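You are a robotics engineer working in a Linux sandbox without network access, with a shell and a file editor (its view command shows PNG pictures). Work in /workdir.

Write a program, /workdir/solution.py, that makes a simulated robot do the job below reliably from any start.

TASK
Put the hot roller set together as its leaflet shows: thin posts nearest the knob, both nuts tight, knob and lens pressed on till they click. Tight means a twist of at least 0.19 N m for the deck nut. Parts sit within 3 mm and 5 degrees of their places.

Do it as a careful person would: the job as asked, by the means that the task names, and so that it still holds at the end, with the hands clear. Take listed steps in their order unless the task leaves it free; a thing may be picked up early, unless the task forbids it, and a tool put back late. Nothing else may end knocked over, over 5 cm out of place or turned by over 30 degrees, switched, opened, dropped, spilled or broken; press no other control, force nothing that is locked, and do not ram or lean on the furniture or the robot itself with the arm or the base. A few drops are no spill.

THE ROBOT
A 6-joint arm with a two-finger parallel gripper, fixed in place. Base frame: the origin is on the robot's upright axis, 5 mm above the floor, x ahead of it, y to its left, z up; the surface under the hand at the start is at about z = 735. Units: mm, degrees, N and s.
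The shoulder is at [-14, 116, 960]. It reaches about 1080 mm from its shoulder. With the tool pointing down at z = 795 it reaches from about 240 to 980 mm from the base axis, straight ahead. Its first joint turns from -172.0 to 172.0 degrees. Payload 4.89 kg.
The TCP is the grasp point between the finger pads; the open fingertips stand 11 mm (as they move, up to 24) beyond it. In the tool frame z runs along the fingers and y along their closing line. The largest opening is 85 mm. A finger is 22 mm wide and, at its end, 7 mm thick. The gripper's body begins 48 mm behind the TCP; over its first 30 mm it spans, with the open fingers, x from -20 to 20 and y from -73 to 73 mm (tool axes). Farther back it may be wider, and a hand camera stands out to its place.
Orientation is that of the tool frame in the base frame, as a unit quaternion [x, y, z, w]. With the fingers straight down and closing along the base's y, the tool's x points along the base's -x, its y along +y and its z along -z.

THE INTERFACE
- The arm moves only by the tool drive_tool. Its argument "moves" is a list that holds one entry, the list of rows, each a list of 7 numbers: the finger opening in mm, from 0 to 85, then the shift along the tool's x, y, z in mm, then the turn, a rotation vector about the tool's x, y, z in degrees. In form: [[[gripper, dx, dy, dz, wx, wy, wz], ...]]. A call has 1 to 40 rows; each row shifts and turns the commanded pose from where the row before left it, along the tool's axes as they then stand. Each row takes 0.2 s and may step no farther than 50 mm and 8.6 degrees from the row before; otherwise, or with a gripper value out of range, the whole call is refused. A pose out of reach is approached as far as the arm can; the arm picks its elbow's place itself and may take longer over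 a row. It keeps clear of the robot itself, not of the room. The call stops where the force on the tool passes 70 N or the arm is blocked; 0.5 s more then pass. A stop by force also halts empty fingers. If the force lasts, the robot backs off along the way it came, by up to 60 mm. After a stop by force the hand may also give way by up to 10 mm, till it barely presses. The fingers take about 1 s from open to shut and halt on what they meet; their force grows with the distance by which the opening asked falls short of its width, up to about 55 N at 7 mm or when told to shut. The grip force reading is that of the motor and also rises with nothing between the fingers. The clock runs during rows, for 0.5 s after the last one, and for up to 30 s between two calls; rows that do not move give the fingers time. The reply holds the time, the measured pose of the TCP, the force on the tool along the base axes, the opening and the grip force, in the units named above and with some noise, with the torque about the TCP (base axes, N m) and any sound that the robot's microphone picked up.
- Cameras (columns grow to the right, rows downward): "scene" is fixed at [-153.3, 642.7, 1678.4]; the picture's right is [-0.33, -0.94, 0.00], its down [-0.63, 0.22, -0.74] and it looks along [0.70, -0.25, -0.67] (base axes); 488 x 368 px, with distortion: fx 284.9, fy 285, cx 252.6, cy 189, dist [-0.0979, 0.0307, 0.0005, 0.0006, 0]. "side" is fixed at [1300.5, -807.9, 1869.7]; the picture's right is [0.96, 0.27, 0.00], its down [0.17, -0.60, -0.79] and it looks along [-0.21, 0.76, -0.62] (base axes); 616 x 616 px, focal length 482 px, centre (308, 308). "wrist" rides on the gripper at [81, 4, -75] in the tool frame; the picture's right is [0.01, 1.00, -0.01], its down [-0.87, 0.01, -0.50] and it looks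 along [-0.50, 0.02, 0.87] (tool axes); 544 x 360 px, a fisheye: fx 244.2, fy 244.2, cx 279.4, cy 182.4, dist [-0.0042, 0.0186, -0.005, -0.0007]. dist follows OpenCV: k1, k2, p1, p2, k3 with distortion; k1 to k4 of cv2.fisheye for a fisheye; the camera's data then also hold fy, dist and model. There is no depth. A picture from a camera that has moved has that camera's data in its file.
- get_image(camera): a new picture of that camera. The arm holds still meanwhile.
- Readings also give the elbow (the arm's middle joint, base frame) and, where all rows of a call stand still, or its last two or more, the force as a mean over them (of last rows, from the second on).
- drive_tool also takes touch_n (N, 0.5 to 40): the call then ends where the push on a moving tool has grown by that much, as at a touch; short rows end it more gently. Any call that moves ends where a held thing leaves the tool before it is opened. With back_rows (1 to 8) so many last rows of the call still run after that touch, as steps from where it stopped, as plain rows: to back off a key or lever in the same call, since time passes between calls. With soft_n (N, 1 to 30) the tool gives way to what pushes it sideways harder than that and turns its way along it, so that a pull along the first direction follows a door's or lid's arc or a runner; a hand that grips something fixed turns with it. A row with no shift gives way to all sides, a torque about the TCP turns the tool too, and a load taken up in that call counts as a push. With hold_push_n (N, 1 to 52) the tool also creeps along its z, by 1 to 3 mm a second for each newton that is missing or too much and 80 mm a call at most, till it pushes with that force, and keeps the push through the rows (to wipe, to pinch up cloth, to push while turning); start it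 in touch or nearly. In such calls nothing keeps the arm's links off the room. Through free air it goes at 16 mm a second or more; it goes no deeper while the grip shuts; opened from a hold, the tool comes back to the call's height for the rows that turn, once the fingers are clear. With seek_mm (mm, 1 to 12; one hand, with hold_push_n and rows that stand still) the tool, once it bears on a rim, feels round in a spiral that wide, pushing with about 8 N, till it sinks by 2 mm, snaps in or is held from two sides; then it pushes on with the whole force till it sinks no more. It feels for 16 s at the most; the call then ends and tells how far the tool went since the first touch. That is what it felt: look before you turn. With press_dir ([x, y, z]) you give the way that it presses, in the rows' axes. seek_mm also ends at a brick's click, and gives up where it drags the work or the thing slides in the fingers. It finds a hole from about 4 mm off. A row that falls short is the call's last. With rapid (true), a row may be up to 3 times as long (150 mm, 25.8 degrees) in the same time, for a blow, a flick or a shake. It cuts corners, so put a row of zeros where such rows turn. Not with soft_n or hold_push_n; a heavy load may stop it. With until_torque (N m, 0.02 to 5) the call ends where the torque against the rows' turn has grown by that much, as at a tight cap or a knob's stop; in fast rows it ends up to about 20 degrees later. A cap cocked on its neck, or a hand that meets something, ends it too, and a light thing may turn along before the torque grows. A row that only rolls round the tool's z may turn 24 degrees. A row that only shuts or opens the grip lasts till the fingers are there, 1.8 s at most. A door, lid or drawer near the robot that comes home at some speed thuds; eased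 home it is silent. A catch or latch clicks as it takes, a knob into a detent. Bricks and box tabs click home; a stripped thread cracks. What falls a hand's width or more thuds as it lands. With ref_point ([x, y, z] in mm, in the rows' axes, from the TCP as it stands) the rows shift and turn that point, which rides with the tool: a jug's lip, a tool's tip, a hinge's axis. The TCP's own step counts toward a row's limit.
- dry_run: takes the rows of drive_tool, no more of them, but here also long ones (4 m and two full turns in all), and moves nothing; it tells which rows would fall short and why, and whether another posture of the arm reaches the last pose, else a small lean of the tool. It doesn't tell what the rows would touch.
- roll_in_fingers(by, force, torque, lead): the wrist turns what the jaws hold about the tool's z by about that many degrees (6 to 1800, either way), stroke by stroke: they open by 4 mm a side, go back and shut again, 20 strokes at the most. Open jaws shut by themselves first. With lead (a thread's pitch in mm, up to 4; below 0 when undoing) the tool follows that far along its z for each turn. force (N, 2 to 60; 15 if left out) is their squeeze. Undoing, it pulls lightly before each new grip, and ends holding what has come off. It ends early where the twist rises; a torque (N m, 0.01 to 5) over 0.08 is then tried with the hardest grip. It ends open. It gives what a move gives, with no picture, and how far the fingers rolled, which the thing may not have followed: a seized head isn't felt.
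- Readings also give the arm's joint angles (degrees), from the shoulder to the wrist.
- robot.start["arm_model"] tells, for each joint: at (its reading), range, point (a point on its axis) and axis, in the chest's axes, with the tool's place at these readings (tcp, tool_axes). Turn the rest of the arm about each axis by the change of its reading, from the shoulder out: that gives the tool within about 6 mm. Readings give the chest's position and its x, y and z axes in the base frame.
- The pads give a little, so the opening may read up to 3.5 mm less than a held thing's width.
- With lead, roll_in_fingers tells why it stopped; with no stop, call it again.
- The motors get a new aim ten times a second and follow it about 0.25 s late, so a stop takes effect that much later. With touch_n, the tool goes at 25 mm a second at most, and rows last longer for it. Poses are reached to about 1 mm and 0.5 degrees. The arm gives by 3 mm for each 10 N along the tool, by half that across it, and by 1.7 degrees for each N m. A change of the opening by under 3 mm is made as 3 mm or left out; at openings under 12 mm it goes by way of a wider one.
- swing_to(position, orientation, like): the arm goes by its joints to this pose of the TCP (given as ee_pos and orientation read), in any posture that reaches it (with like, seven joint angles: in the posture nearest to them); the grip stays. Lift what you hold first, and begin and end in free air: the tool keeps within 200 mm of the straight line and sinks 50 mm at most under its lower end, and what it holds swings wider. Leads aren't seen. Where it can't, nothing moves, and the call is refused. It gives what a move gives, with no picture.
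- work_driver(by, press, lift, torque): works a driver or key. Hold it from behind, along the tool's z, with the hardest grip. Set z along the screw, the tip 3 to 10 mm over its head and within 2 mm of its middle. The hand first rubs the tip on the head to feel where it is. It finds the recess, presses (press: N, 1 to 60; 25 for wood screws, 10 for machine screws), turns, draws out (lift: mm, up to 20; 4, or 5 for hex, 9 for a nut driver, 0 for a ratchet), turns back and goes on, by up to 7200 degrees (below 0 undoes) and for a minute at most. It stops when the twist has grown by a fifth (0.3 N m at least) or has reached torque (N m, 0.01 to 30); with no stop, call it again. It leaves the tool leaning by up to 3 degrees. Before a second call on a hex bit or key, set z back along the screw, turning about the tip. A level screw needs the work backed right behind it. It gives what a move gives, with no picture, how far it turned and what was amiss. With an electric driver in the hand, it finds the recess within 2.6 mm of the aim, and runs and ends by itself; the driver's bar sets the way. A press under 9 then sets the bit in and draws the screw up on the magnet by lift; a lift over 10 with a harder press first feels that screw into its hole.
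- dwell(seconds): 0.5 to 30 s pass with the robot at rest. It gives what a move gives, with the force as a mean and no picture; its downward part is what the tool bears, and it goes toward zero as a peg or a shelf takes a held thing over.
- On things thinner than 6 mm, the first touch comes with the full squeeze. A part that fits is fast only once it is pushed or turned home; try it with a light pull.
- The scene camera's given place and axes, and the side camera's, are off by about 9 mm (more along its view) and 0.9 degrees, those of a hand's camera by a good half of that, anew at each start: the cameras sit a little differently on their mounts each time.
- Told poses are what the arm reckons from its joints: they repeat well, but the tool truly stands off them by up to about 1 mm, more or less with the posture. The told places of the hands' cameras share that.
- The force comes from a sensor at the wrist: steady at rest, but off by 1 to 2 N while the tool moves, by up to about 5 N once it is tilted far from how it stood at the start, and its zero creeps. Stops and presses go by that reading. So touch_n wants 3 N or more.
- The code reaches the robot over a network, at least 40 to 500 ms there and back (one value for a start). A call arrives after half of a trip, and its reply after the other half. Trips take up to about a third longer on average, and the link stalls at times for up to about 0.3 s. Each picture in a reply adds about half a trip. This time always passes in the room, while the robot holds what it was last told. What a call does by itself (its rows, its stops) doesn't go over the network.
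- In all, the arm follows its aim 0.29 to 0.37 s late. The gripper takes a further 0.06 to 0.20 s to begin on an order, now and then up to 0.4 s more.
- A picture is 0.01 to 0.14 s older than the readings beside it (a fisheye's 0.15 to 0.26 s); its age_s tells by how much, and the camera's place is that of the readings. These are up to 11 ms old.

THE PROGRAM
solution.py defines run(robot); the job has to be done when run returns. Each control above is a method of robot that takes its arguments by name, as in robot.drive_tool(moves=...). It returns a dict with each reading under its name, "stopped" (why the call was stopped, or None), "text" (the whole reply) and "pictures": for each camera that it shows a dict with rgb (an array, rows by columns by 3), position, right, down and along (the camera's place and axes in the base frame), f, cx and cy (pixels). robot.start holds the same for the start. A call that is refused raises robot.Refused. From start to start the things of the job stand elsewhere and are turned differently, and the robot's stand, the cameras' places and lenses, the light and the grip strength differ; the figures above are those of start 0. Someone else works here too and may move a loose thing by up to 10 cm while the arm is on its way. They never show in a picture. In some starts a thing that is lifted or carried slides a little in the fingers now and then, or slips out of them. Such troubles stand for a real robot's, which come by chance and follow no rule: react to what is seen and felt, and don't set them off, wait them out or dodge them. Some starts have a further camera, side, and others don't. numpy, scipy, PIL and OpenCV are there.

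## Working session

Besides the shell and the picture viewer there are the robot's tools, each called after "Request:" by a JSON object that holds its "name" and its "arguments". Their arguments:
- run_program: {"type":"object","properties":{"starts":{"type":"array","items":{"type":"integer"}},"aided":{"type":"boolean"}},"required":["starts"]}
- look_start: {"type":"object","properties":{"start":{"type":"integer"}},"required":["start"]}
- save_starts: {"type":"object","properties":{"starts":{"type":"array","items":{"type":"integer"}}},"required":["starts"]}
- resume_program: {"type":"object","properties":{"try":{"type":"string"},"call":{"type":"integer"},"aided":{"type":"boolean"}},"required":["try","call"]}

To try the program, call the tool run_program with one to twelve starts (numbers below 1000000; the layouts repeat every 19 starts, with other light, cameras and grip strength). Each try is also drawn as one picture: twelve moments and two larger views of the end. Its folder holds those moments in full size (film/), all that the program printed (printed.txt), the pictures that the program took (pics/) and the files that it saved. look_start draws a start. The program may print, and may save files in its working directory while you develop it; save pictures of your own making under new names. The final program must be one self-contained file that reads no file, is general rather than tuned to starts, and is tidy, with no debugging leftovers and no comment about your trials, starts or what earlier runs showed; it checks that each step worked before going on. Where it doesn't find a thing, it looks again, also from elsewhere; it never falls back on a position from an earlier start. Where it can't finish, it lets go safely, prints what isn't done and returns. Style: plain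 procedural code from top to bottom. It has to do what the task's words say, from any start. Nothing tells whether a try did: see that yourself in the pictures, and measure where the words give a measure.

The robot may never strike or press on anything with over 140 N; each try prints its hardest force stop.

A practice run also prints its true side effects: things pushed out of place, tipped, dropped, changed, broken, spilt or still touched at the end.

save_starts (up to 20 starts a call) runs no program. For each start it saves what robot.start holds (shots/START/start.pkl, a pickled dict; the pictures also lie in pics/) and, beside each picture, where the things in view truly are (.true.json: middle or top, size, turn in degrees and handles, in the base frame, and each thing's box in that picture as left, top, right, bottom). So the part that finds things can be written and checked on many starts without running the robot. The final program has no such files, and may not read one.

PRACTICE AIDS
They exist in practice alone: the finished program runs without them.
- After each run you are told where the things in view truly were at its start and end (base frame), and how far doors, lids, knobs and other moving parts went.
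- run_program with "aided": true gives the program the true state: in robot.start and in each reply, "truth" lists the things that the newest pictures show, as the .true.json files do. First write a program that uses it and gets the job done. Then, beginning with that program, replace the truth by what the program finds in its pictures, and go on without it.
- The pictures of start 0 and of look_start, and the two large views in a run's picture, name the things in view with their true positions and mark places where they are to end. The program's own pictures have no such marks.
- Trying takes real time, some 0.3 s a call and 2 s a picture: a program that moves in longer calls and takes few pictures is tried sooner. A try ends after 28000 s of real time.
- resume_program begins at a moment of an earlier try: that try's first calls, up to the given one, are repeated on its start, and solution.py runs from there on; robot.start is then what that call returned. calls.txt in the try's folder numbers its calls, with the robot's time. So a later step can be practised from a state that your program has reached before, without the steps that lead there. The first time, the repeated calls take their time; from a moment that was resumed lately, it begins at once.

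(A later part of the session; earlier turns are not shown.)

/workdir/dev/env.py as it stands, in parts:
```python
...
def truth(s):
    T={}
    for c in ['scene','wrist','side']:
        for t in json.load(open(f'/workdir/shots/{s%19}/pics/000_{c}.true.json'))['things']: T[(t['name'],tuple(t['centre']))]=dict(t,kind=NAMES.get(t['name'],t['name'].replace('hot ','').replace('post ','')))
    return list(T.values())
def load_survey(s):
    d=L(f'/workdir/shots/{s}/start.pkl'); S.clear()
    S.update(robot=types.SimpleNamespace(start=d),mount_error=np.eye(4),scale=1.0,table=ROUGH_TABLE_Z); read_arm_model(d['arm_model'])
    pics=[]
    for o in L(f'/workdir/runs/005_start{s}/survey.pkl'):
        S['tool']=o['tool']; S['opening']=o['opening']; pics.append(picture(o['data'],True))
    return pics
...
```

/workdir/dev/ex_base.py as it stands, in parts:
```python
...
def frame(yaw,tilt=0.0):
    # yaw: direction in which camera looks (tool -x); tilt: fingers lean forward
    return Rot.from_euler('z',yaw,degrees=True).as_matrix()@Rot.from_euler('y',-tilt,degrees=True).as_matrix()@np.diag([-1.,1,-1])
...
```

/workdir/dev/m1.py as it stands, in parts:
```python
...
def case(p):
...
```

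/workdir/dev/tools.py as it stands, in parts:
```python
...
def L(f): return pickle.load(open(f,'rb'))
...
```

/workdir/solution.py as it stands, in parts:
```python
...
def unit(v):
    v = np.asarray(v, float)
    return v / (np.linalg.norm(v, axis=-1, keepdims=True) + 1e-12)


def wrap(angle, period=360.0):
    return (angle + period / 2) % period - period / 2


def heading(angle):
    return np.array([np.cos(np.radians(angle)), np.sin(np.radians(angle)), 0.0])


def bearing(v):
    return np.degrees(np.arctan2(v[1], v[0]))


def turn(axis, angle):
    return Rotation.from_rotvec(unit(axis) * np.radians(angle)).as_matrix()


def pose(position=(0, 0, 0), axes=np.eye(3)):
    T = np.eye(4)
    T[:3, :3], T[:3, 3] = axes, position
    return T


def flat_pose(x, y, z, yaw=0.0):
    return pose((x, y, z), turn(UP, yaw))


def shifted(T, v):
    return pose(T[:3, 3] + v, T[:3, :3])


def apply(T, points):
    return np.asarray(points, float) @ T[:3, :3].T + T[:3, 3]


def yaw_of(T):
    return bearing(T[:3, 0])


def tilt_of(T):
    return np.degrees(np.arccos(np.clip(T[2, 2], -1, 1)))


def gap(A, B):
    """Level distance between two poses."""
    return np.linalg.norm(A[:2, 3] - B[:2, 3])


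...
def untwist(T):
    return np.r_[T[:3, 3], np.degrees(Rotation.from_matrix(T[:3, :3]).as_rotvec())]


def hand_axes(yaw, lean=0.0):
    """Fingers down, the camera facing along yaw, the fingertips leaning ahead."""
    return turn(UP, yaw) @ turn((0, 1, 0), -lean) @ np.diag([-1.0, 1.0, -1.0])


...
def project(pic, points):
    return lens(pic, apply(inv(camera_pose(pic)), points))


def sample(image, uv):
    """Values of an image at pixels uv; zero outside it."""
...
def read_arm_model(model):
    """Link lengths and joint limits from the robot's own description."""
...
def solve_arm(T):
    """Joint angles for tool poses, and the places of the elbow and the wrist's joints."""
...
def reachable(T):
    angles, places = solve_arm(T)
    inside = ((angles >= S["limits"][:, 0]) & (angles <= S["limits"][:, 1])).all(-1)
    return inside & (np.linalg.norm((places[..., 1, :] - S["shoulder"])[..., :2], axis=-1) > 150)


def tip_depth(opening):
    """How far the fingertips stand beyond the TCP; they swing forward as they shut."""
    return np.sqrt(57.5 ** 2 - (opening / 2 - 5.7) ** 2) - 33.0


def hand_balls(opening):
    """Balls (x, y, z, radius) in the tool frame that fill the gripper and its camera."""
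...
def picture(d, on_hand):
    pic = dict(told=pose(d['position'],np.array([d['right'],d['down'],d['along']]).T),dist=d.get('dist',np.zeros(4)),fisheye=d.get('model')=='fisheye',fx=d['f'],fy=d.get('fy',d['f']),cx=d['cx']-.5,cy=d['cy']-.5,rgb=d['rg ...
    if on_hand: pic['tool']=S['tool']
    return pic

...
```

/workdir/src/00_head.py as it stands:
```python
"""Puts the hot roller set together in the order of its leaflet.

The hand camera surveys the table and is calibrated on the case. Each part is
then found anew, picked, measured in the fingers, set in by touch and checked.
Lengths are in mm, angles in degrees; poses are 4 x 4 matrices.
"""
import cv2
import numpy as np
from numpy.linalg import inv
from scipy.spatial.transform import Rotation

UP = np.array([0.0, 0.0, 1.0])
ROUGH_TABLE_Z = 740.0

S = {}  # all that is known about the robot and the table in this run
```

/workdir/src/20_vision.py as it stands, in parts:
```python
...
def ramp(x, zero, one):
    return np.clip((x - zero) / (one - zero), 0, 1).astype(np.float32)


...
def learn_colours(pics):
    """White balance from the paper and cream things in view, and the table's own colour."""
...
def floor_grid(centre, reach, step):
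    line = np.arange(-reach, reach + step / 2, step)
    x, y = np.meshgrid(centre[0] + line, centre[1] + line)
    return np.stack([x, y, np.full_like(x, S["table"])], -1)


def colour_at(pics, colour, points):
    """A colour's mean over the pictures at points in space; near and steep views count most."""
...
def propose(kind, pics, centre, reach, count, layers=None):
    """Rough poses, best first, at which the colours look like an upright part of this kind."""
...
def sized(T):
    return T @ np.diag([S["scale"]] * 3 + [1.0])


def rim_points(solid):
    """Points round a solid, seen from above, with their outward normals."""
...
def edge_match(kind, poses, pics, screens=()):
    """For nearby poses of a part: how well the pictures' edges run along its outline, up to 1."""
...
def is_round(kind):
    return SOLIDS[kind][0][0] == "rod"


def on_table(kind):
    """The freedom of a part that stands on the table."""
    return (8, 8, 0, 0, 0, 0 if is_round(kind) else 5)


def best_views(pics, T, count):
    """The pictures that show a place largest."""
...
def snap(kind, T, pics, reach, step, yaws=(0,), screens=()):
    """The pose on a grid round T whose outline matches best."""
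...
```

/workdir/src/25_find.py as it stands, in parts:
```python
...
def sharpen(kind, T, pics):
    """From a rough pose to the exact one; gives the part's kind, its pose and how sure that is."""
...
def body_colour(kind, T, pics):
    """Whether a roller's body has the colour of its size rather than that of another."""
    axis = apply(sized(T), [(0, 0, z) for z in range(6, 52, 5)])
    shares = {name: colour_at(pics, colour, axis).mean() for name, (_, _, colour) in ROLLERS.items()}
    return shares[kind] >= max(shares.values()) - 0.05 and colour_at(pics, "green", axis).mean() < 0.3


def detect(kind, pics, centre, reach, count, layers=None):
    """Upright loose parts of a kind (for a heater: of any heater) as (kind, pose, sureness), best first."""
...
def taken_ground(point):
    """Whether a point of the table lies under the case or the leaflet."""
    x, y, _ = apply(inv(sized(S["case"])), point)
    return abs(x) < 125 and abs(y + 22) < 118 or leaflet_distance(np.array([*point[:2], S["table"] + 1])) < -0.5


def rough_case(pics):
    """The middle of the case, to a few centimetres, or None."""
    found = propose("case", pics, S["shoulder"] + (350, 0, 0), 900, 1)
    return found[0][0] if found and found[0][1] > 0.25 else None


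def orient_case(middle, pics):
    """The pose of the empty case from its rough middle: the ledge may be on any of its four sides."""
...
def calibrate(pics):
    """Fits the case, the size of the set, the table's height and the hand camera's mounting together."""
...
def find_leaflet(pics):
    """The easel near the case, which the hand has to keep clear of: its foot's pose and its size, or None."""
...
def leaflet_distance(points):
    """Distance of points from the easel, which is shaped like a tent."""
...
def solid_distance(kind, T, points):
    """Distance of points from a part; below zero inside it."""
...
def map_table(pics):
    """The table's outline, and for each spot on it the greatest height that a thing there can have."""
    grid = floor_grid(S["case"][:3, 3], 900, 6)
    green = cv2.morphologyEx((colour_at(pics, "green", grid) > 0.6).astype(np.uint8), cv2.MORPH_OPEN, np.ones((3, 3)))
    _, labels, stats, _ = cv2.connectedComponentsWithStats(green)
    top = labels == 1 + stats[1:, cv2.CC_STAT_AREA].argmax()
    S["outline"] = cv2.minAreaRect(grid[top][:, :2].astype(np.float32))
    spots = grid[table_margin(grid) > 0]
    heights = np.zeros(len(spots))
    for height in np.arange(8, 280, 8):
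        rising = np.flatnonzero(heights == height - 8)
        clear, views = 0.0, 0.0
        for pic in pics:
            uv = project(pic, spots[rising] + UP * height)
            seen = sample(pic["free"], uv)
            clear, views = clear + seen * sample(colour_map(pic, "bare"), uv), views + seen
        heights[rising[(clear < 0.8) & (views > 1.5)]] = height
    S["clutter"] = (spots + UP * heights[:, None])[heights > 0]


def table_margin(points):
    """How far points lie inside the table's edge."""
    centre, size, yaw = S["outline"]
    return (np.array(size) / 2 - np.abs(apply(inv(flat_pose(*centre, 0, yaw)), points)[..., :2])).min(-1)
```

```bash
cd /workdir && python3 - <<'E'
p='src/25_find.py'; s=open(p).read()
s=s.replace('''    return shares[kind] >= max(shares.values()) - 0.05 and colour_at(pics, "green", axis).mean() < 0.3
''','''    return shares[kind] >= 0.3 * max(shares.values()) - 0.03
''')
s=s.replace('''    """Whether a point of the table lies under the case or the leaflet."""
    x, y, _ = apply(inv(sized(S["case"])), point)
    return abs(x) < 125 and abs(y + 22) < 118 or leaflet_distance(np.array([*point[:2], S["table"] + 1])) < -0.5
''','''    """Whether a point lies under the case or the leaflet, or off the table."""
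    x, y, _ = apply(inv(sized(S["case"])), point)
    return abs(x) < 125 and abs(y + 22) < 118 or leaflet_distance(point) < 0 or table_margin(point) < 0
''')
s+='''

def overlap(kind, T, part):
    """Whether a part of this kind at T would stand where a known part is."""
    middle = lambda P: P[:3, 3] + 5 * P[:3, 2]
    return min(solid_distance(kind, T, middle(part["pose"])), solid_distance(part["kind"], part["pose"], middle(T))) < 4


def missing(kind):
    return COUNTS[kind] - sum(part["kind"] == kind for part in S["parts"])


def take_stock(pics, centre, reach):
    """Adds the missing parts that the pictures show to the list of parts."""
    found, layers = [], {}
    for kind in {"medium heater" if kind in HEATERS else kind for kind in COUNTS if missing(kind)}:
        found += detect(kind, pics, centre, reach, 6 if kind in HEATERS else COUNTS[kind] + 3, layers)
    for kind, T, sure in sorted(found, key=lambda f: -f[2]):
        if missing(kind) and sure > (0.33 if kind == "lid" else 0.5) and not any(overlap(kind, T, p) for p in S["parts"]):
            S["parts"].append(dict(kind=kind, pose=T, seat=None))
            log("stock", kind, T[:2, 3], round(yaw_of(T), 1), round(sure, 2), off(kind, T))  #D
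'''
open(p,'w').write(s)
E
cat > src/35_motion.py <<'E'


# ------------------------------------------------------------------ moving

def note(reply):
    """Keeps the readings of a reply."""
    S["tool"] = pose(reply["ee_pos"], Rotation.from_quat(reply["orientation"]).as_matrix())
    S["opening"] = reply["opening"]
    S["force"] = np.array(reply.get("mean force", reply["contact_force"]))
    return reply


def drive(path, **options):
    """Drives the tool through poses, one row each, and gives the last reply."""
    rows = [[float(v) for v in (S["grip"], *untwist(inv(A) @ B))] for A, B in zip([S["tool"], *path], path)]
    for first in range(0, len(rows), 40):
        reply = note(S["robot"].drive_tool(moves=[rows[first:first + 40]], **options))
        if reply["stopped"]:
            break
    return reply


def set_grip(opening):
    S["grip"] = float(np.clip(opening, 0, 85))
    return drive([S["tool"]] * 3)


def look():
    """A picture from the hand camera."""
    return picture(S["robot"].get_image(camera="wrist")["pictures"]["wrist"], True)


def line(A, B, pace=1.0):
    """Rows from A to B that begin and end gently; the hand turns the way round that the wrist allows."""
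    change = B[:3, :3] @ A[:3, :3].T
    short = np.degrees(np.arctan2(change[1, 0] - change[0, 1], change[0, 0] + change[1, 1]))
    paths = []
    for spin in (short, short - np.copysign(360, short)):
        rest = Rotation.from_matrix(A[:3, :3].T @ turn(UP, -spin) @ B[:3, :3]).as_rotvec()
        length = max(np.linalg.norm(B[:3, 3] - A[:3, 3]) / 48, (abs(spin) + np.degrees(np.linalg.norm(rest))) / 8.4)
        steps = np.array([0.25])
        while steps.sum() * pace < length:
            count = np.arange(len(steps) + 1)
            steps = np.minimum(0.25 + 0.4 * np.minimum(count, count[::-1]), 1)
        paths.append([pose(A[:3, 3] + t * (B[:3, 3] - A[:3, 3]),
                           turn(UP, t * spin) @ A[:3, :3] @ Rotation.from_rotvec(t * rest).as_matrix())
                      for t in np.cumsum(steps) / steps.sum()])
        roll = solve_arm(np.array([A] + paths[-1]))[0][:, 5]
        if np.abs(np.diff(roll)).max() < 180:
            return paths[-1]
    return paths[0]


def part_balls(kind, in_hand):
    """Small balls in the tool frame along the edges of a held part."""
    points = [(x, y, z) for solid in SOLIDS[kind] if solid[0] != "hole"
              for x, y in rim_points(solid)[::3, :2] for z in solid[5:7]]
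    return np.c_[apply(sized(in_hand), points), np.ones(len(points))]


def clearance(tools, balls, skip=()):
    """For each tool pose, how far balls in the tool frame and the wrist stay from all things."""
    points = np.einsum("kij,nj->kni", tools[:, :3, :3], balls[:, :3]) + tools[:, None, :3, 3]
    room = np.minimum(points[..., 2] - S["table"] + 4, leaflet_distance(points) - 6)
    for part in [dict(kind="case", pose=S["case"])] + S["parts"]:
        if not any(part is other for other in skip):
            size = np.hypot(*SOLIDS[part["kind"]][0][3:5]) + 100
            near = np.linalg.norm(points - part["pose"][:3, 3], axis=-1) < size + balls[:, 3]
            room[near] = np.minimum(room[near], solid_distance(part["kind"], part["pose"], points[near]))
    low = points[..., 2] < S["table"] + 340
    room[low] = np.minimum(room[low], S["clutter"].query(points[low], distance_upper_bound=90)[0] - 6)
    wrist = leaflet_distance(solve_arm(tools)[1][:, 1:]).min(1) - 75
    return np.minimum((room - balls[:, 3]).min(1), wrist)


def moving_balls():
    """The hand with what it holds, and the parts to leave out of a clearance."""
    balls = hand_balls(S["opening"])
    if S["held"] is None:
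        return balls, ()
    return np.vstack([balls, part_balls(S["held"]["kind"], S["in_hand"])]), (S["held"],)


def aloft(T, balls):
    """A tool pose raised until the balls pass over everything but the leaflet."""
    lowest = (apply(T, balls[:, :3])[:, 2] - balls[:, 3]).min()
    return shifted(T, UP * max(0.0, S["table"] + TRAVEL_HEIGHT * S["scale"] - lowest))


def route(goal):
    """A clear path to a pose: straight if that will do, else higher up or nearer to the robot."""
    start = S["tool"]
    if "clutter" not in S:
        return line(start, goal)
    balls, skip = moving_balls()
    wanted = min(20.0, clearance(np.array([start, goal]), balls, skip).min() - 2)

    def drawn_in(T, distance, rise):
        out = (T[:3, 3] - S["shoulder"]) * (1, 1, 0)
        return shifted(aloft(T, balls), UP * rise - unit(out) * min(distance, np.linalg.norm(out) - 430))

    best = (-np.inf, None)
    detours = [(0, 0), (80, 0), (60, 80), (160, 0), (160, 100), (280, 40), (120, 220), (400, 150)]
    for stops in [[]] + [[drawn_in(T, *detour) for T in (start, goal)] for detour in detours]:
        stops = [start] + ([aloft(start, balls), *stops, aloft(goal, balls)] if stops else []) + [goal]
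        path = [T for A, B in zip(stops, stops[1:]) if not np.allclose(A, B) for T in line(A, B)] or [goal]
        fine = np.array([T for A, B in zip([start] + path, path) for T in ((2 * A + B) / 3, (A + 2 * B) / 3, B)])
        room = clearance(fine, balls, skip).min()
        if reachable(np.array(path[1:] + [goal])).all() and room > best[0]:
            best = (room, path)
            if room >= wanted:
                break
    if best[0] < min(wanted, 2.0):
        raise RuntimeError("no clear way for the arm")
    return best[1]


def go(goal):
    """Moves through free air to a pose."""
    for _ in range(3):
        reply = drive(route(goal) + [goal])
        if not reply["stopped"]:
            return
        log("go stopped", reply["text"])  #D
        if S["held"] is not None and not holding():
            return
    raise RuntimeError("the arm is blocked")


def move(goal, pace=1.0, **options):
    """Moves straight to a nearby pose."""
    return drive(line(S["tool"], goal, pace) + [goal], **options)


def rise(height, pace=0.5):
    return move(shifted(S["tool"], UP * height), pace)


def holding():
    return S["opening"] > 0.5 * S["width"] - 1.5
E
cat > src/40_survey.py <<'E'


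# --------------------------------------------------------------- surveying

def sweep(ahead, stations):
    """Pictures from high above the table, from (radius, angle) stations round the robot's axis."""
    side = 1 if wrap(bearing(S["tool"][:3, 3] - S["shoulder"]) - ahead) > 0 else -1
    height = S["table"] + 335
    go(shifted(S["tool"], UP * max(0.0, height - S["tool"][2, 3]))) if "clutter" not in S else None
    pics = []
    for radius, angle in stations:
        spot = S["shoulder"] + radius * heading(ahead + side * angle)
        go(pose((*spot[:2], height), hand_axes(ahead + side * angle)))
        pics.append(look())
    return pics


def view_pose(point, yaw, lean, distance):
    """The tool pose from which the hand camera sees a point at that distance, clear of the fingers."""
    axes = hand_axes(yaw, lean)
    return pose(point - axes @ (S["mount"][:3, 3] + distance * unit((-0.3, 0, 0.95))), axes)


def case_bearing(start):
    """In which direction the fixed cameras see the purple case."""
    pics = [picture(data, False) for name, data in start["pictures"].items() if name != "wrist"]
    grid = floor_grid(S["shoulder"], 950, 8) + 25 * UP
    total = 0.0
    for pic in pics:
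        r, g, b = np.moveaxis(cv2.GaussianBlur(pic["rgb"].astype(np.float32), (0, 0), 0.8), -1, 0)
        total = total + sample(ramp((np.minimum(r, b) - g) / (r + g + b + 30), 0.04, 0.08), project(pic, grid))
    score = cv2.blur(total, (27, 27)) * (grid[..., 0] > 0)
    spot = grid.reshape(-1, 3)[score.argmax()] if score.max() > 0.15 else S["tool"][:3, 3]
    return bearing(spot - S["shoulder"])


def survey():
    """Finds the case, the leaflet, the table and the loose parts, and calibrates the hand camera."""
    ahead = case_bearing(S["robot"].start)
    pics = []
    for offset in (0, 50, -50):
        pics += sweep(np.clip(ahead + offset, -100, 100), FIRST_STATIONS)
        learn_colours(pics)
        middle = rough_case(pics)
        if middle is not None:
            break
    else:
        raise RuntimeError("the case was not found")
    S["case"] = orient_case(middle, best_views(pics, middle, 1))
    calibrate(best_views(pics, middle, 4))
    ahead, close = bearing(middle[:3, 3] - S["shoulder"]), []
    centre = apply(sized(S["case"]), (0, -22, 25)) - 20 * heading(ahead)
    map_room(pics)
    for yaw, lean in ((0, 28), (70, -15), (140, 10), (-20, -22), (-95, 15)):
        views = np.array([view_pose(centre, ahead + yaw, lean * share, 215) for share in (1, 0.6, 0.2)])
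        views = views[reachable(views) & (clearance(views, hand_balls(85)) > 25)]
        if len(views):
            go(aloft(views[0], hand_balls(85)))
            close.append(look())
    agreement = calibrate(close + best_views(pics, middle, 3))
    log("calibrated", len(close), agreement, S["scale"], S["table"], untwist(S["mount_error"]), off("case", S["case"]))  #D
    if agreement < 0.45:
        raise RuntimeError("the case could not be measured")
    S["calibrated"] = True
    S["parts"] = []
    map_room(pics + close)


def map_room(pics):
    """Finds the leaflet, the table and the parts; whatever else stands on the table is clutter."""
    S["leaflet"] = find_leaflet(pics)
    if S["leaflet"] is None:
        raise RuntimeError("the leaflet was not found")
    tops = map_table(pics)
    take_stock(pics, S["case"][:3, 3], 680)
    feet = tops * (1, 1, 0) + UP * (S["table"] + 5)
    other = (leaflet_distance(feet) > 25) & (table_margin(feet) > 25) & (tops[:, 2] > S["table"] + 10)
    for part in [dict(kind="case", pose=S["case"])] + S["parts"]:
        other &= solid_distance(part["kind"], part["pose"], feet) > 25
    columns = [(x, y, z) for x, y, top in tops[other] for z in np.arange(top, S["table"], -12)]
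    S["clutter"] = cKDTree(np.array(columns + [(0, 0, 0)]))
E
python3 - <<'E'
p='/workdir/src/25_find.py'; s=open(p).read()
s=s.replace('''    S["clutter"] = (spots + UP * heights[:, None])[heights > 0]''','''    return (spots + UP * heights[:, None])[heights > 0]''')
s=s.replace('''"""The table's outline, and for each spot on it the greatest height that a thing there can have."""''','''"""Finds the table's outline; gives the highest points that things on it can reach up to."""''')
open(p,'w').write(s)
p='/workdir/src/00_head.py'; s=open(p).read()
s=s.replace('from scipy.spatial.transform','from scipy.spatial import cKDTree\nfrom scipy.spatial.transform')
s=s.replace('ROUGH_TABLE_Z = 740.0\n','''ROUGH_TABLE_Z = 740.0
TRAVEL_HEIGHT = 115.0
FIRST_STATIONS = ((470, 36), (470, 0), (470, -36), (770, -26), (770, 0), (770, 26))
''')
open(p,'w').write(s)
E
cat > src/50_handle.py <<'E'


# ------------------------------------------------------- picking and placing

def grips(kind):
    """Ways to hold an upright part, as (tool pose in the part's frame, width, spare opening, cost)."""
    if kind == "deck":
        holds = [((x, 0, 15), 56, 8, 14, 0.0) for x in (-27, 27)]
        holds += [((x, y, 15), 4, 8, 14, 6 + abs(x) / 10) for x in (-70, -27, 27, 70) for y in (-26, 26)]
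    elif kind in HEATERS:
        holds = [((0, 0, 48), 2 * HEATERS[kind], 16, 14, 0.0)]
    elif kind in ROLLERS:
        holds = [((0, 0, 46), 2 * ROLLERS[kind][0], 12, 12, 0.0)]
    else:
        height, width, depth = {"nut": (11, 27, 5), "lens": (8, 15.6, 5), "knob": (11, 25.6, 7), "lid": (86, 28.4, 10)}[kind]
        holds = [((0, 0, height), width, depth, 12, 0.0)]
    found = []
    for point, width, depth, spare, cost in holds:
        width *= S["scale"]
        for yaw in range(0, 360, 180 if kind == "deck" else 15):
            askew = 4 * abs(heading(yaw)[0]) if kind in HEATERS else 0.0
            for lean in (0, 8, -8, 16, -16, 24, -24, 32, -32, 40, -40):
                axes = hand_axes(yaw, lean)
                tool = pose(np.array(point) * S["scale"] - axes[:, 2] * (tip_depth(width) - depth), axes)
                found.append((tool, width, spare, cost + askew + abs(lean) / 3 + 3 * (lean != 0)))
    return sorted(found, key=lambda grip: grip[3])


def seat_pose(seat):
    """A place in the case, given as (x, y, z, yaw) at nominal size, in the base frame."""
    return S["case"] @ flat_pose(*np.array(seat[:3]) * S["scale"], seat[3])


def approach_cost(tools, opening, carried, skip):
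    """How awkward it is to come straight down to these tool poses; infinite where it can't be done."""
    cost = np.full(len(tools), np.inf)
    tops = np.array([aloft(T, carried) for T in tools])
    able = np.flatnonzero(reachable(tools) & reachable(tops))
    if len(able):
        way = np.concatenate([tools[able] + t * (tops[able] - tools[able]) for t in (0, 0.08, 0.2, 0.4, 0.7, 1)])
        room = clearance(way, hand_balls(opening), skip).reshape(6, -1).min(0)
        roll = np.abs(solve_arm(tools[able])[0][:, 5])
        cost[able] = np.where((room > 0.5) & (roll < 166), 40 / (np.clip(room, 0, 14) + 1) + roll / 90, np.inf)
    return cost


def plan(part, seat):
    """The best way to take a part to its seat, as (grip, seat turned to suit it), or None."""
    kind = part["kind"]
    turns = np.arange(0, 360, 15 if is_round(kind) else {"deck": 360, "lid": 90}.get(kind, 180))
    seats = [(*seat[:3], yaw) for yaw in turns]
    goals = np.array([seat_pose(seat) for seat in seats])
    best = (np.inf, None)
    for grip in grips(kind):
        tool, width, spare, cost = grip
        if cost + 5.3 >= best[0]:
            break
        if not reachable(part["pose"] @ tool):
            continue
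        carried = part_balls(kind, inv(tool))
        cost += approach_cost((part["pose"] @ tool)[None], width + spare, carried, [part])[0]
        if cost + 2.6 < best[0]:
            costs = cost + approach_cost(goals @ tool, width + RELEASE, carried, [part])
            if costs.min() < best[0]:
                best = (costs.min(), (grip, seats[costs.argmin()]))
    log("plan", kind, best[0], best[1] and (untwist(best[1][0][0]), best[1][0][1:], best[1][1]))  #D
    return best[1]


def screens_for(part):
    """The things that may hide a part from the hand camera."""
    return [(other["kind"], other["pose"]) for other in S["parts"]
            if other is not part and gap(other["pose"], S["tool"]) < 300]


def relocate(part, pics):
    """Measures a standing part anew; tells whether it is still about where it was."""
    kind, screens = part["kind"], screens_for(part)
    T = snap(kind, part["pose"], pics, 4, 1, screens=screens)
    T, agreement = fit(kind, T, pics, on_table(kind), screens=screens)
    sure = (agreement + edge_match(kind, [T], pics, screens)[0]) / 2
    log("relocate", kind, round(sure, 2), untwist(inv(part["pose"]) @ T), off(kind, T))  #D
    if sure < (0.3 if kind == "lid" else 0.45):
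        return False
    part["pose"] = T
    return True


def measure_held(pic):
    """Measures how the part sits in the fingers."""
    part = S["held"]
    kind = part["kind"]
    T, agreement = fit(kind, pic["tool"] @ S["in_hand"], [pic], (2, 0.5, 2, 0.3, 3, 2), about=pic["tool"],
                       spans=(5, 3, 2, 1.5, 1))
    sure = (agreement + edge_match(kind, [T], [pic])[0]) / 2
    log("held", kind, round(sure, 2), untwist(inv(pic["tool"]) @ T @ inv(S["in_hand"])), "tilt", round(tilt_of(T), 2), off(kind, T))  #D
    S["in_hand"] = inv(pic["tool"]) @ T
    part["pose"] = T
    return sure


def measure_case(pics):
    """Measures the case anew, and moves the parts that are in it along."""
    T, agreement = fit("case", S["case"], pics, on_table("case"), screens=screens_for(None))
    log("case", round(agreement, 2), untwist(inv(S["case"]) @ T), off("case", T))  #D
    S["case"] = T
    for part in S["parts"]:
        if part["seat"] is not None:
            part["pose"] = seat_pose(part["seat"])
    return agreement


def pick(part, seat):
    """Takes a part from the table; gives the seat turned to suit the grip."""
    kind = part["kind"]
    (tool, width, spare, _), seat = plan(part, seat)
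    S["grip"] = 85.0
    go(aloft(part["pose"] @ tool, hand_balls(width)))
    relocate(part, [look()])
    S["grip"] = min(85.0, width + spare)
    goal = part["pose"] @ tool
    move(shifted(goal, UP * 45))
    move(goal, touch_n=8)
    S["width"] = width
    set_grip(0)
    S["held"], S["in_hand"] = part, inv(S["tool"]) @ part["pose"]
    log("gripped", S["opening"], width, untwist(inv(goal) @ S["tool"]))  #D
    move(aloft(S["tool"], moving_balls()[0]), 0.6)
    measure_held(look())
    return seat


def over(seat, height):
    """The tool pose that holds the part that high over its seat."""
    return shifted(seat_pose(seat), UP * height) @ inv(S["in_hand"])


def standoff(seat):
    """Where the held part is, seen from its seat."""
    return untwist(inv(seat_pose(seat)) @ S["tool"] @ S["in_hand"])


def let_go(seat):
    part = S["held"]
    set_grip(S["width"] + RELEASE)
    S["held"] = None
    part["seat"], part["pose"] = seat, seat_pose(seat)
    move(aloft(S["tool"], hand_balls(S["opening"])), 0.6)
E
sed -i 's/^TRAVEL_HEIGHT = 115.0/TRAVEL_HEIGHT = 115.0\nRELEASE = 9.0/' src/00_head.py
cat > dev/debug.py <<'E'


# ---- development only
import pickle, time, base64, types, traceback, zlib
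np.set_printoptions(suppress=True, precision=2, linewidth=220)
DBG = dict(n=0, truth={}, clock=0.0, out=open("log.txt", "w"), calls=[])
NAMES = {'roller case': 'case', 'roller deck': 'deck', 'roller lid': 'lid', 'deck nut': 'nut'}

def log(*a):
    print(f"[{DBG['n']} {DBG['clock']:.0f}s]", *[round(float(x), 3) if isinstance(x, (float, np.floating)) else x for x in a], file=DBG["out"], flush=True)

def keep_truth(r):
    if r.get("truth") is not None and r.get("pictures"):
        t = r["truth"]; t = t["things"] if isinstance(t, dict) else t
        DBG["truth"] = [dict(x, kind=NAMES.get(x['name'], x['name'].replace('hot ', '').replace('post ', ''))) for x in t]

def off(kind, T):
    top = max(s[6] for s in SOLIDS[kind]); c = apply(sized(T), (0, -22 if kind == "case" else 0, top / 2))
    ts = [t for t in DBG["truth"] if t["kind"] == kind and "centre" in t]
    if not ts: return ""
    t = min(ts, key=lambda t: np.linalg.norm(c - t["centre"]))
    return f"ERR{c - t['centre']}" + ("" if is_round(kind) else " %.1f" % wrap(yaw_of(T) - t["yaw"], {'deck': 360, 'case': 360, 'lid': 90}.get(kind, 180))) + f" truetilt {t['tilt']}"

class Spy:
    def __init__(self, robot): self.r = robot; self.start = robot.start; self.Refused = robot.Refused; keep_truth(robot.start)
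    def __getattr__(self, name):
        def call(**kw):
            DBG["n"] += 1
            r = getattr(self.r, name)(**kw); keep_truth(r); DBG["clock"] = r.get("clock", DBG["clock"])
            DBG["calls"].append((DBG["n"], name, kw, {k: v for k, v in r.items() if k != "pictures"}, state() if name == "get_image" else None))
            opts = {k: v for k, v in kw.items() if k not in ("moves", "camera")}
            extra = [l for l in r["text"].split("\n") if l.split(":")[0] not in ("clock", "ee_pos", "orientation", "contact_force", "moment", "opening", "grip_force", "joint angles", "elbow", "chest position", "chest axes", "mean force")]
            if name != "get_image" and (opts or r["stopped"] or "sound" in r["text"] or "heard" in r["text"]):
                log("   >", name, opts, "F", r.get("mean force", r.get("contact_force")), "M", r.get("moment"), "open", r.get("opening"), " | ".join(extra)[:420])
            return r
        return call

def state():
    return pickle.dumps({k: v for k, v in S.items() if k not in ("robot", "clutter", "pics")})

def checkpoint(tag):
    pickle.dump((DBG["n"], {k: v for k, v in S.items() if k not in ("robot", "pics")}), open(f"ck_{tag}.pkl", "wb")); log("CHECKPOINT", tag)

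real_run = run
def run(robot):
    spy = Spy(robot); t0 = time.process_time()
    try:
        if "RESUME" in globals():
            DBG["n"], st = pickle.loads(zlib.decompress(base64.b64decode(RESUME))); S.update(st, robot=spy); resumed()
        else:
            real_run(spy)
    except Exception:
        log(traceback.format_exc()); print(traceback.format_exc()[-600:])
    log("cpu", time.process_time() - t0)
    pickle.dump(DBG["calls"], open("calls.pkl", "wb"))
E
cat > dev/build.py <<'E'
"""build.py [final] [extra.py ...] [checkpoint.pkl]"""
import sys,glob,re,base64,zlib
a=sys.argv[1:]
s=''.join(open(f).read() for f in sorted(glob.glob('/workdir/src/*.py')))
if 'final' in a:
    s=''.join(l for l in s.splitlines(True) if not l.rstrip().endswith('#D'))
else:
    for f in a:
        if f.endswith('.py'): s+='\n\n'+open(f).read()
        if f.endswith('.pkl'): s+='\nRESUME=%r\n'%base64.b64encode(zlib.compress(open(f,'rb').read())).decode()
    s+=open('/workdir/dev/debug.py').read()
compile(s,'solution.py','exec'); open('/workdir/solution.py','w').write(s); print(len(s.splitlines()),'lines')
E
cat > src/90_run.py <<'E'


def begin(robot):
    S.clear()
    S.update(robot=robot, mount_error=np.eye(4), scale=1.0, table=ROUGH_TABLE_Z, parts=[], held=None, grip=85.0)
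    note(robot.start)
    read_arm_model(robot.start["arm_model"])
    picture(robot.start["pictures"]["wrist"], True)


def run(robot):
    begin(robot)
    survey()
E
cat > dev/e1.py <<'E'
def get(kind): return [p for p in S['parts'] if p['kind']==kind and p['seat'] is None][0]
def check(part):
    set_grip(85); pic=look(); measure_case([pic])
    T,a=fit(part['kind'],part['pose'],[pic],(2,2,3,3,3,2),screens=screens_for(part)+[('case',S['case'])],spans=(5,3,2,1.5,1))
    log('CHECK',part['kind'],a,untwist(inv(part['pose'])@T),off(part['kind'],part['pose']))
def run(robot):
    begin(robot); survey(); checkpoint('survey')
    for kind,seat,h in [(k,(0,y,FLOOR,0),4) for k,y in zip(HEATERS,ROW)]+[('deck',(0,0,LEDGE,0),50)]:
        part=get(kind); seat=pick(part,seat)
        go(aloft(over(seat,0),moving_balls()[0]))
        pic=look(); measure_held(pic); measure_case([pic])
        move(over(seat,h*S['scale']+8),0.6)
        pic=look(); measure_held(pic); measure_case([pic])
        move(over(seat,h*S['scale']+3)); log('hover',standoff(seat))
        move(over(seat,-4),0.05 if h<10 else 0.1,touch_n=4); log('touch',standoff(seat))
        if standoff(seat)[2]>1.5:
            drive([S['tool']]*3,hold_push_n=8,seek_mm=3); log('seek',standoff(seat))
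        else:
            drive([S['tool']]*5,hold_push_n=6); log('push',standoff(seat))
        pic=look(); measure_held(pic); measure_case([pic]); log('now',standoff(seat))
        let_go(seat); check(part); checkpoint(kind.split()[0])
E
cat >> dev/env.py <<'E'
def log(*a): print(*[round(float(x),3) if isinstance(x,(float,np.floating)) else x for x in a])
def off(k,T): return ''
def checkpoint(t): pass
E
cat > /tmp/a.py <<'E'
exec(open('/workdir/dev/env.py').read())
for s in [0,1,2,5,9,10]:
    pics=load_survey(s); S.update(L(f'/workdir/dev/S{s}.pkl')); S.update(parts=[],held=None); t0=time.time()
    lg=log; log=lambda *a:None
    map_room(pics); print(s,len(S['parts']),S['clutter'].n,time.time()-t0)
    slots={k:[(0,y,FLOOR,0)] for k,y in zip(HEATERS,ROW)}; slots['deck']=[(0,0,LEDGE,0)]; slots['nut']=[(x,0,32,0) for x in(-104,104)]
    for k,y in list(zip(ROLLERS,ROW))[::-1]: slots[k]=[(x,y,32,0) for x in ROW]
    slots.update(lens=[(*LAMP,28.6,0)],knob=[(*SHAFT,28.6,0)],lid=[(0,0,32,0)])
    o=[]; log=lambda *a:o.append(a[2])
    for k,ss in slots.items():
        for seat in ss:
            p=[p for p in S['parts'] if p['kind']==k and p['seat'] is None][0]; t0=time.time(); r=plan(p,seat)
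            print(k.split()[0],'%.0f'%o[-1],r and 'L%.0f'%(180-tilt_of(r[0][0])),r[0][0][:2,3] if k=='deck' and r else '','t%.1f'%(time.time()-t0),end='; '); p['seat']=seat; p['pose']=seat_pose(seat)
    print()
E
python3 /tmp/a.py
```

```text
0 18 26780 15.184329748153687
thin 6 L0  t0.0; medium 6 L0  t0.0; thick 6 L0  t0.0; deck inf None  t0.1; nut 10 L0  t0.4; nut 9 L0  t0.6; large 6 L0  t0.2; large 6 L0  t0.3; large 6 L0  t0.2; medium 6 L0  t0.3; medium 6 L0  t0.3; medium 6 L0  t0.4; small 6 L0  t0.5; small 6 L0  t0.5; small 6 L0  t0.5; lens 15 L0  t1.5; knob 12 L0  t0.7; lid 6 L0  t0.1; 
1 18 14734 15.03764820098877
thin 6 L0  t0.0; medium 6 L0  t0.0; thick 6 L0  t0.0; deck 31 L8 [-30.78 -27.45] t0.4; nut 9 L0  t0.6; nut 8 L0  t0.6; large 6 L0  t0.2; large 6 L0  t0.3; large 15 L16  t0.2; medium 6 L0  t0.3; medium 6 L0  t0.4; medium 6 L0  t0.3; small 6 L0  t0.4; small 6 L0  t0.4; small 6 L0  t0.4; lens 13 L0  t0.8; knob 11 L0  t0.5; lid 5 L0  t0.1; 
2 17 25024 14.928840637207031
thin 6 L0  t0.0; medium 6 L0  t0.0; thick 6 L0  t0.0; deck 11 L0 [-27.02   0.  ] t0.0; nut 9 L0  t0.6; nut 9 L0  t0.6; large 6 L0  t0.2; large 6 L0  t0.2; large 6 L0  t0.2; medium 6 L0  t0.4; medium 6 L0  t0.4; medium 6 L0  t0.4; small 6 L0  t0.5; small 6 L0  t0.5; Traceback (most recent call last):
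  File "/tmp/a.py", line 12, in <module>
    p=[p for p in S['parts'] if p['kind']==k and p['seat'] is None][0]; t0=time.time(); r=plan(p,seat)
      ~~~~~~~~~~~~~~~~~~~~~~~~~~~~~~~~~~~~~~~~~~~~~~~~~~~~~~~~~~~~~^^^
IndexError: list index out of range
```

```bash
cd /workdir && python3 - <<'E'
p='/workdir/src/40_survey.py'; s=open(p).read()
s=s.replace('''    map_room(pics)
    for yaw''','''    S["leaflet"], S["clutter"] = find_leaflet(pics), cKDTree([(0, 0, 0)])
    for yaw''')
open(p,'w').write(s)
E
cat > /tmp/a.py <<'E'
exec(open('/workdir/dev/env.py').read())
s=2
pics=load_survey(s); S.update(L(f'/workdir/dev/S{s}.pkl')); S.update(parts=[],held=None); S['leaflet']=find_leaflet(pics); map_table(pics)
print([t['centre'] for t in truth(s) if t['kind']=='small roller'])
for T,q in propose('small roller',pics,S['case'][:3,3],620,6):
    k,X,sure=sharpen('small roller',T,pics); print(T[:2,3],q,sure,body_colour(k,X,pics),taken_ground(T[:3,3]))
for s in range(19):
    tr=truth(s); d=[t for t in tr if t['kind']=='deck'][0]; c=[t for t in tr if t['kind']=='case'][0]; S['scale']=c['size'][0]/250; S['table']=c['foot_top_z'][0]
    D=flat_pose(*d['centre'][:2],S['table'],d['yaw']); C=flat_pose(*c['centre'][:2],S['table'],c['yaw'])@flat_pose(0,22,28)
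    res=[None]*3
    for tool,w,sp,cost in grips('deck'):
        b=part_balls('deck',inv(tool)); ok=np.cumprod([reachable(D@tool),reachable(aloft(D@tool,b)),reachable(C@tool)&reachable(aloft(C@tool,b))])
        for i in range(3):
            if ok[i] and res[i] is None: res[i]=(tool[:2,3].round(),round(180-tilt_of(tool)))
    print(s,round(wrap(d['yaw']-c['yaw'])),res)
E
python3 /tmp/a.py
```

```text
[[711.0, 13.0, 762.0], [590.0, 563.0, 762.0], [531.0, 191.0, 762.0]]
[530.65 192.52] 0.7292375 0.7025956786736072 True False
[710.65  14.52] 0.66041 0.6884635289510092 True False
[366.65 274.52] 0.49045625 0.3012765768802527 False False
[588.65 562.52] 0.39203757 0.5577764964815396 True False
[ 84.65 214.52] 0.3651277 0.11127083766603092 True True
[630.65 172.52] 0.34998608 0.44276272058486943 False False
0 -2 [(array([-35., -25.]), 32), (array([-75., -25.]), 24), (array([-75., -25.]), 24)]
1 2 [(array([-30.,   0.]), 8), (array([-32.,   0.]), 16), (array([-32.,   0.]), 16)]
2 172 [(array([-27.,   0.]), 0), (array([-27.,   0.]), 0), (array([-27.,   0.]), 0)]
3 86 [(array([-28.,   0.]), 0), (array([-28.,   0.]), 0), (array([-28.,   0.]), 0)]
4 51 [(array([-27.,   0.]), 0), (array([-27.,   0.]), 0), (array([-27.,   0.]), 0)]
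5 83 [(array([-27.,   0.]), 8), (array([-27.,   0.]), 8), (array([-27.,   0.]), 8)]
6 100 [(array([-27.,   0.]), 0), (array([-27.,   0.]), 0), (array([-27.,   0.]), 0)]
7 103 [(array([-28.,   0.]), 0), (array([-28.,   0.]), 0), (array([-28.,   0.]), 0)]
8 -104 [(array([-25.,   0.]), 0), (array([-25.,   0.]), 0), (array([-25.,   0.]), 0)]
9 89 [(array([-70., -24.]), 16), (array([-34., -24.]), 32), None]
10 18 [(array([-33.,   0.]), 32), (array([-34.,   0.]), 40), (array([-34.,   0.]), 40)]
11 -8 [(array([-25.,   0.]), 0), (array([-25.,   0.]), 0), (array([-25.,   0.]), 0)]
12 -168 [(array([-26.,   0.]), 0), (array([-26.,   0.]), 0), (array([-26.,   0.]), 0)]
13 179 [(array([28.,  0.]), 0), (array([28.,  0.]), 0), (array([28.,  0.]), 0)]
14 -77 [(array([-25.,   0.]), 0), (array([-25.,   0.]), 0), (array([-25.,   0.]), 0)]
15 -97 [(array([-27.,   0.]), 0), (array([27.,  0.]), 0), (array([27.,  0.]), 0)]
16 16 [(array([-26.,   0.]), 0), (array([-26.,   0.]), 0), (array([-26.,   0.]), 0)]
17 0 [(array([-27.,   0.]), 0), (array([-27.,   0.]), 0), (array([-27.,   0.]), 0)]
18 87 [(array([-25.,   0.]), 0), (array([-25.,   0.]), 0), (array([-25.,   0.]), 0)]
```

```bash
cd /workdir && sed -i 's/(0.33 if kind == "lid" else 0.5) and/(0.33 if kind == "lid" else 0.44) and/' src/25_find.py && python3 dev/build.py dev/e1.py
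```

```text
1224 lines
```

Request:
{"name": "run_program", "arguments": {"starts": [2,3,4], "aided": true}}

```text
start 2: the program ran to its end; ended at 189 s after 99 calls; force stops 0; side effects: none; picture: runs/006_start2/film.png
truly, at the start (base frame, mm): roller case middle [424.0, 442.0, 758.0], turned -122.0 degrees; thin post heater middle [217.0, 529.0, 765.0], turned -47.0 degrees; small hot roller middle [711.0, 13.0, 762.0], turned -55.0 degrees; small hot roller middle [590.0, 563.0, 762.0], turned -80.0 degrees; small hot roller middle [531.0, 191.0, 762.0], turned 113.0 degrees; medium post heater middle [212.0, 610.0, 765.0], turned -48.0 degrees; medium hot roller middle [368.0, 274.0, 762.0], turned 147.0 degrees; medium hot roller middle [694.0, 479.0, 762.0], turned 174.0 degrees; medium hot roller middle [632.0, 172.0, 762.0], turned 150.0 degrees; thick post heater middle [273.0, 633.0, 765.0], turned -31.0 degrees; large hot roller middle [780.0, 125.0, 762.0], turned -40.0 degrees; large hot roller middle [589.0, 297.0, 762.0], turned -59.0 degrees; large hot roller middle [515.0, 48.0, 762.0], turned -23.0 degrees; roller deck middle [763.0, 301.0, 744.0], turned 50.0 degrees; roller lid middle [344.0, 813.0, 779.0], turned -25.0 degrees; deck nut middle [112.0, 649.0, 741.0], turned 20.0 degrees
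truly, at the end (base frame, mm): roller case middle [424.0, 442.0, 758.0], turned -122.0 degrees; thin post heater middle [397.0, 459.0, 779.0], turned -122.0 degrees; small hot roller middle [711.0, 13.0, 762.0], turned -55.0 degrees; small hot roller middle [590.0, 563.0, 762.0], turned -80.0 degrees; small hot roller middle [531.0, 191.0, 762.0], turned 113.0 degrees; medium post heater middle [442.0, 430.0, 779.0], turned -123.0 degrees; medium hot roller middle [368.0, 274.0, 762.0], turned 147.0 degrees; medium hot roller middle [694.0, 479.0, 762.0], turned 174.0 degrees; medium hot roller middle [632.0, 172.0, 762.0], turned 150.0 degrees; thick post heater middle [489.0, 402.0, 779.0], turned -122.0 degrees; large hot roller middle [780.0, 125.0, 762.0], turned -40.0 degrees; large hot roller middle [589.0, 297.0, 762.0], turned -59.0 degrees; large hot roller middle [515.0, 48.0, 762.0], turned -23.0 degrees; roller deck middle [443.0, 431.0, 772.0], turned -123.0 degrees; roller lid middle [344.0, 813.0, 779.0], turned -25.0 degrees; deck nut middle [112.0, 649.0, 741.0], turned 20.0 degrees

start 3: the program ran to its end; ended at 182 s after 99 calls; force stops 0; side effects: none; picture: runs/006_start3/film.png
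truly, at the start (base frame, mm): roller case middle [494.0, 524.0, 768.0], turned -41.0 degrees; thin post heater middle [169.0, 599.0, 775.0], turned 47.0 degrees; small hot roller middle [310.0, 275.0, 772.0], turned -142.0 degrees; small hot roller middle [682.0, 565.0, 772.0], turned 3.0 degrees; small hot roller middle [472.0, 304.0, 772.0], turned 2.0 degrees; medium post heater middle [262.0, 686.0, 775.0], turned -40.0 degrees; medium hot roller middle [558.0, 293.0, 772.0], turned -152.0 degrees; medium hot roller middle [565.0, 159.0, 772.0], turned 143.0 degrees; medium hot roller middle [708.0, 409.0, 772.0], turned 139.0 degrees; thick post heater middle [292.0, 437.0, 775.0], turned -13.0 degrees; large hot roller middle [613.0, 392.0, 772.0], turned -54.0 degrees; large hot roller middle [653.0, 77.0, 772.0], turned 153.0 degrees; large hot roller middle [764.0, 153.0, 772.0], turned 21.0 degrees; roller deck middle [854.0, 322.0, 753.0], turned 45.0 degrees; roller lid middle [346.0, 836.0, 789.0], turned -45.0 degrees; deck nut middle [196.0, 774.0, 750.0], turned 179.0 degrees
truly, at the end (base frame, mm): roller case middle [495.0, 524.0, 768.0], turned -41.0 degrees; thin post heater middle [473.0, 500.0, 789.0], turned -41.0 degrees; small hot roller middle [310.0, 275.0, 772.0], turned -142.0 degrees; small hot roller middle [682.0, 565.0, 772.0], turned 3.0 degrees; small hot roller middle [472.0, 304.0, 772.0], turned 2.0 degrees; medium post heater middle [510.0, 541.0, 789.0], turned -41.0 degrees; medium hot roller middle [558.0, 293.0, 772.0], turned -152.0 degrees; medium hot roller middle [565.0, 159.0, 772.0], turned 143.0 degrees; medium hot roller middle [708.0, 409.0, 772.0], turned 139.0 degrees; thick post heater middle [546.0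, 583.0, 789.0], turned -41.0 degrees; large hot roller middle [613.0, 392.0, 772.0], turned -54.0 degrees; large hot roller middle [653.0, 77.0, 772.0], turned 153.0 degrees; large hot roller middle [764.0, 153.0, 772.0], turned 21.0 degrees; roller deck middle [511.0, 541.0, 782.0], turned -41.0 degrees; roller lid middle [346.0, 836.0, 789.0], turned -45.0 degrees; deck nut middle [196.0, 774.0, 750.0], turned 179.0 degrees

start 4: the program ran to its end; ended at 173 s after 99 calls; force stops 0; side effects: none; picture: runs/006_start4/film.png
truly, at the start (base frame, mm): roller case middle [783.0, 3.0, 770.0], turned -94.0 degrees; thin post heater middle [696.0, 266.0, 777.0], turned -85.0 degrees; small hot roller middle [717.0, -201.0, 774.0], turned 167.0 degrees; small hot roller middle [586.0, -404.0, 774.0], turned -156.0 degrees; small hot roller middle [640.0, -465.0, 774.0], turned -34.0 degrees; medium post heater middle [761.0, 245.0, 777.0], turned -107.0 degrees; medium hot roller middle [581.0, 123.0, 774.0], turned 66.0 degrees; medium hot roller middle [461.0, -173.0, 774.0], turned 99.0 degrees; medium hot roller middle [663.0, -379.0, 774.0], turned 92.0 degrees; thick post heater middle [515.0, 118.0, 777.0], turned 91.0 degrees; large hot roller middle [773.0, -178.0, 774.0], turned -58.0 degrees; large hot roller middle [558.0, -463.0, 774.0], turned -2.0 degrees; large hot roller middle [596.0, -225.0, 774.0], turned -165.0 degrees; roller deck middle [862.0, -403.0, 756.0], turned -43.0 degrees; roller lid middle [905.0, 316.0, 791.0], turned -95.0 degrees; deck nut middle [452.0, 226.0, 753.0], turned -177.0 degrees
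truly, at the end (base frame, mm): roller case middle [783.0, 3.0, 770.0], turned -94.0 degrees; thin post heater middle [750.0, 5.0, 791.0], turned -94.0 degrees; small hot roller middle [717.0, -201.0, 774.0], turned 167.0 degrees; small hot roller middle [586.0, -404.0, 774.0], turned -156.0 degrees; small hot roller middle [640.0, -465.0, 774.0], turned -34.0 degrees; medium post heater middle [805.0, 2.0, 791.0], turned -94.0 degrees; medium hot roller middle [581.0, 123.0, 774.0], turned 66.0 degrees; medium hot roller middle [461.0, -173.0, 774.0], turned 99.0 degrees; medium hot roller middle [663.0, -379.0, 774.0], turned 92.0 degrees; thick post heater middle [859.0, -3.0, 791.0], turned 86.0 degrees; large hot roller middle [773.0, -178.0, 774.0], turned -58.0 degrees; large hot roller middle [558.0, -463.0, 774.0], turned -2.0 degrees; large hot roller middle [596.0, -225.0, 774.0], turned -165.0 degrees; roller deck middle [804.0, 2.0, 784.0], turned -94.0 degrees; roller lid middle [905.0, 316.0, 791.0], turned -95.0 degrees; deck nut middle [452.0, 226.0, 753.0], turned -177.0 degrees
```

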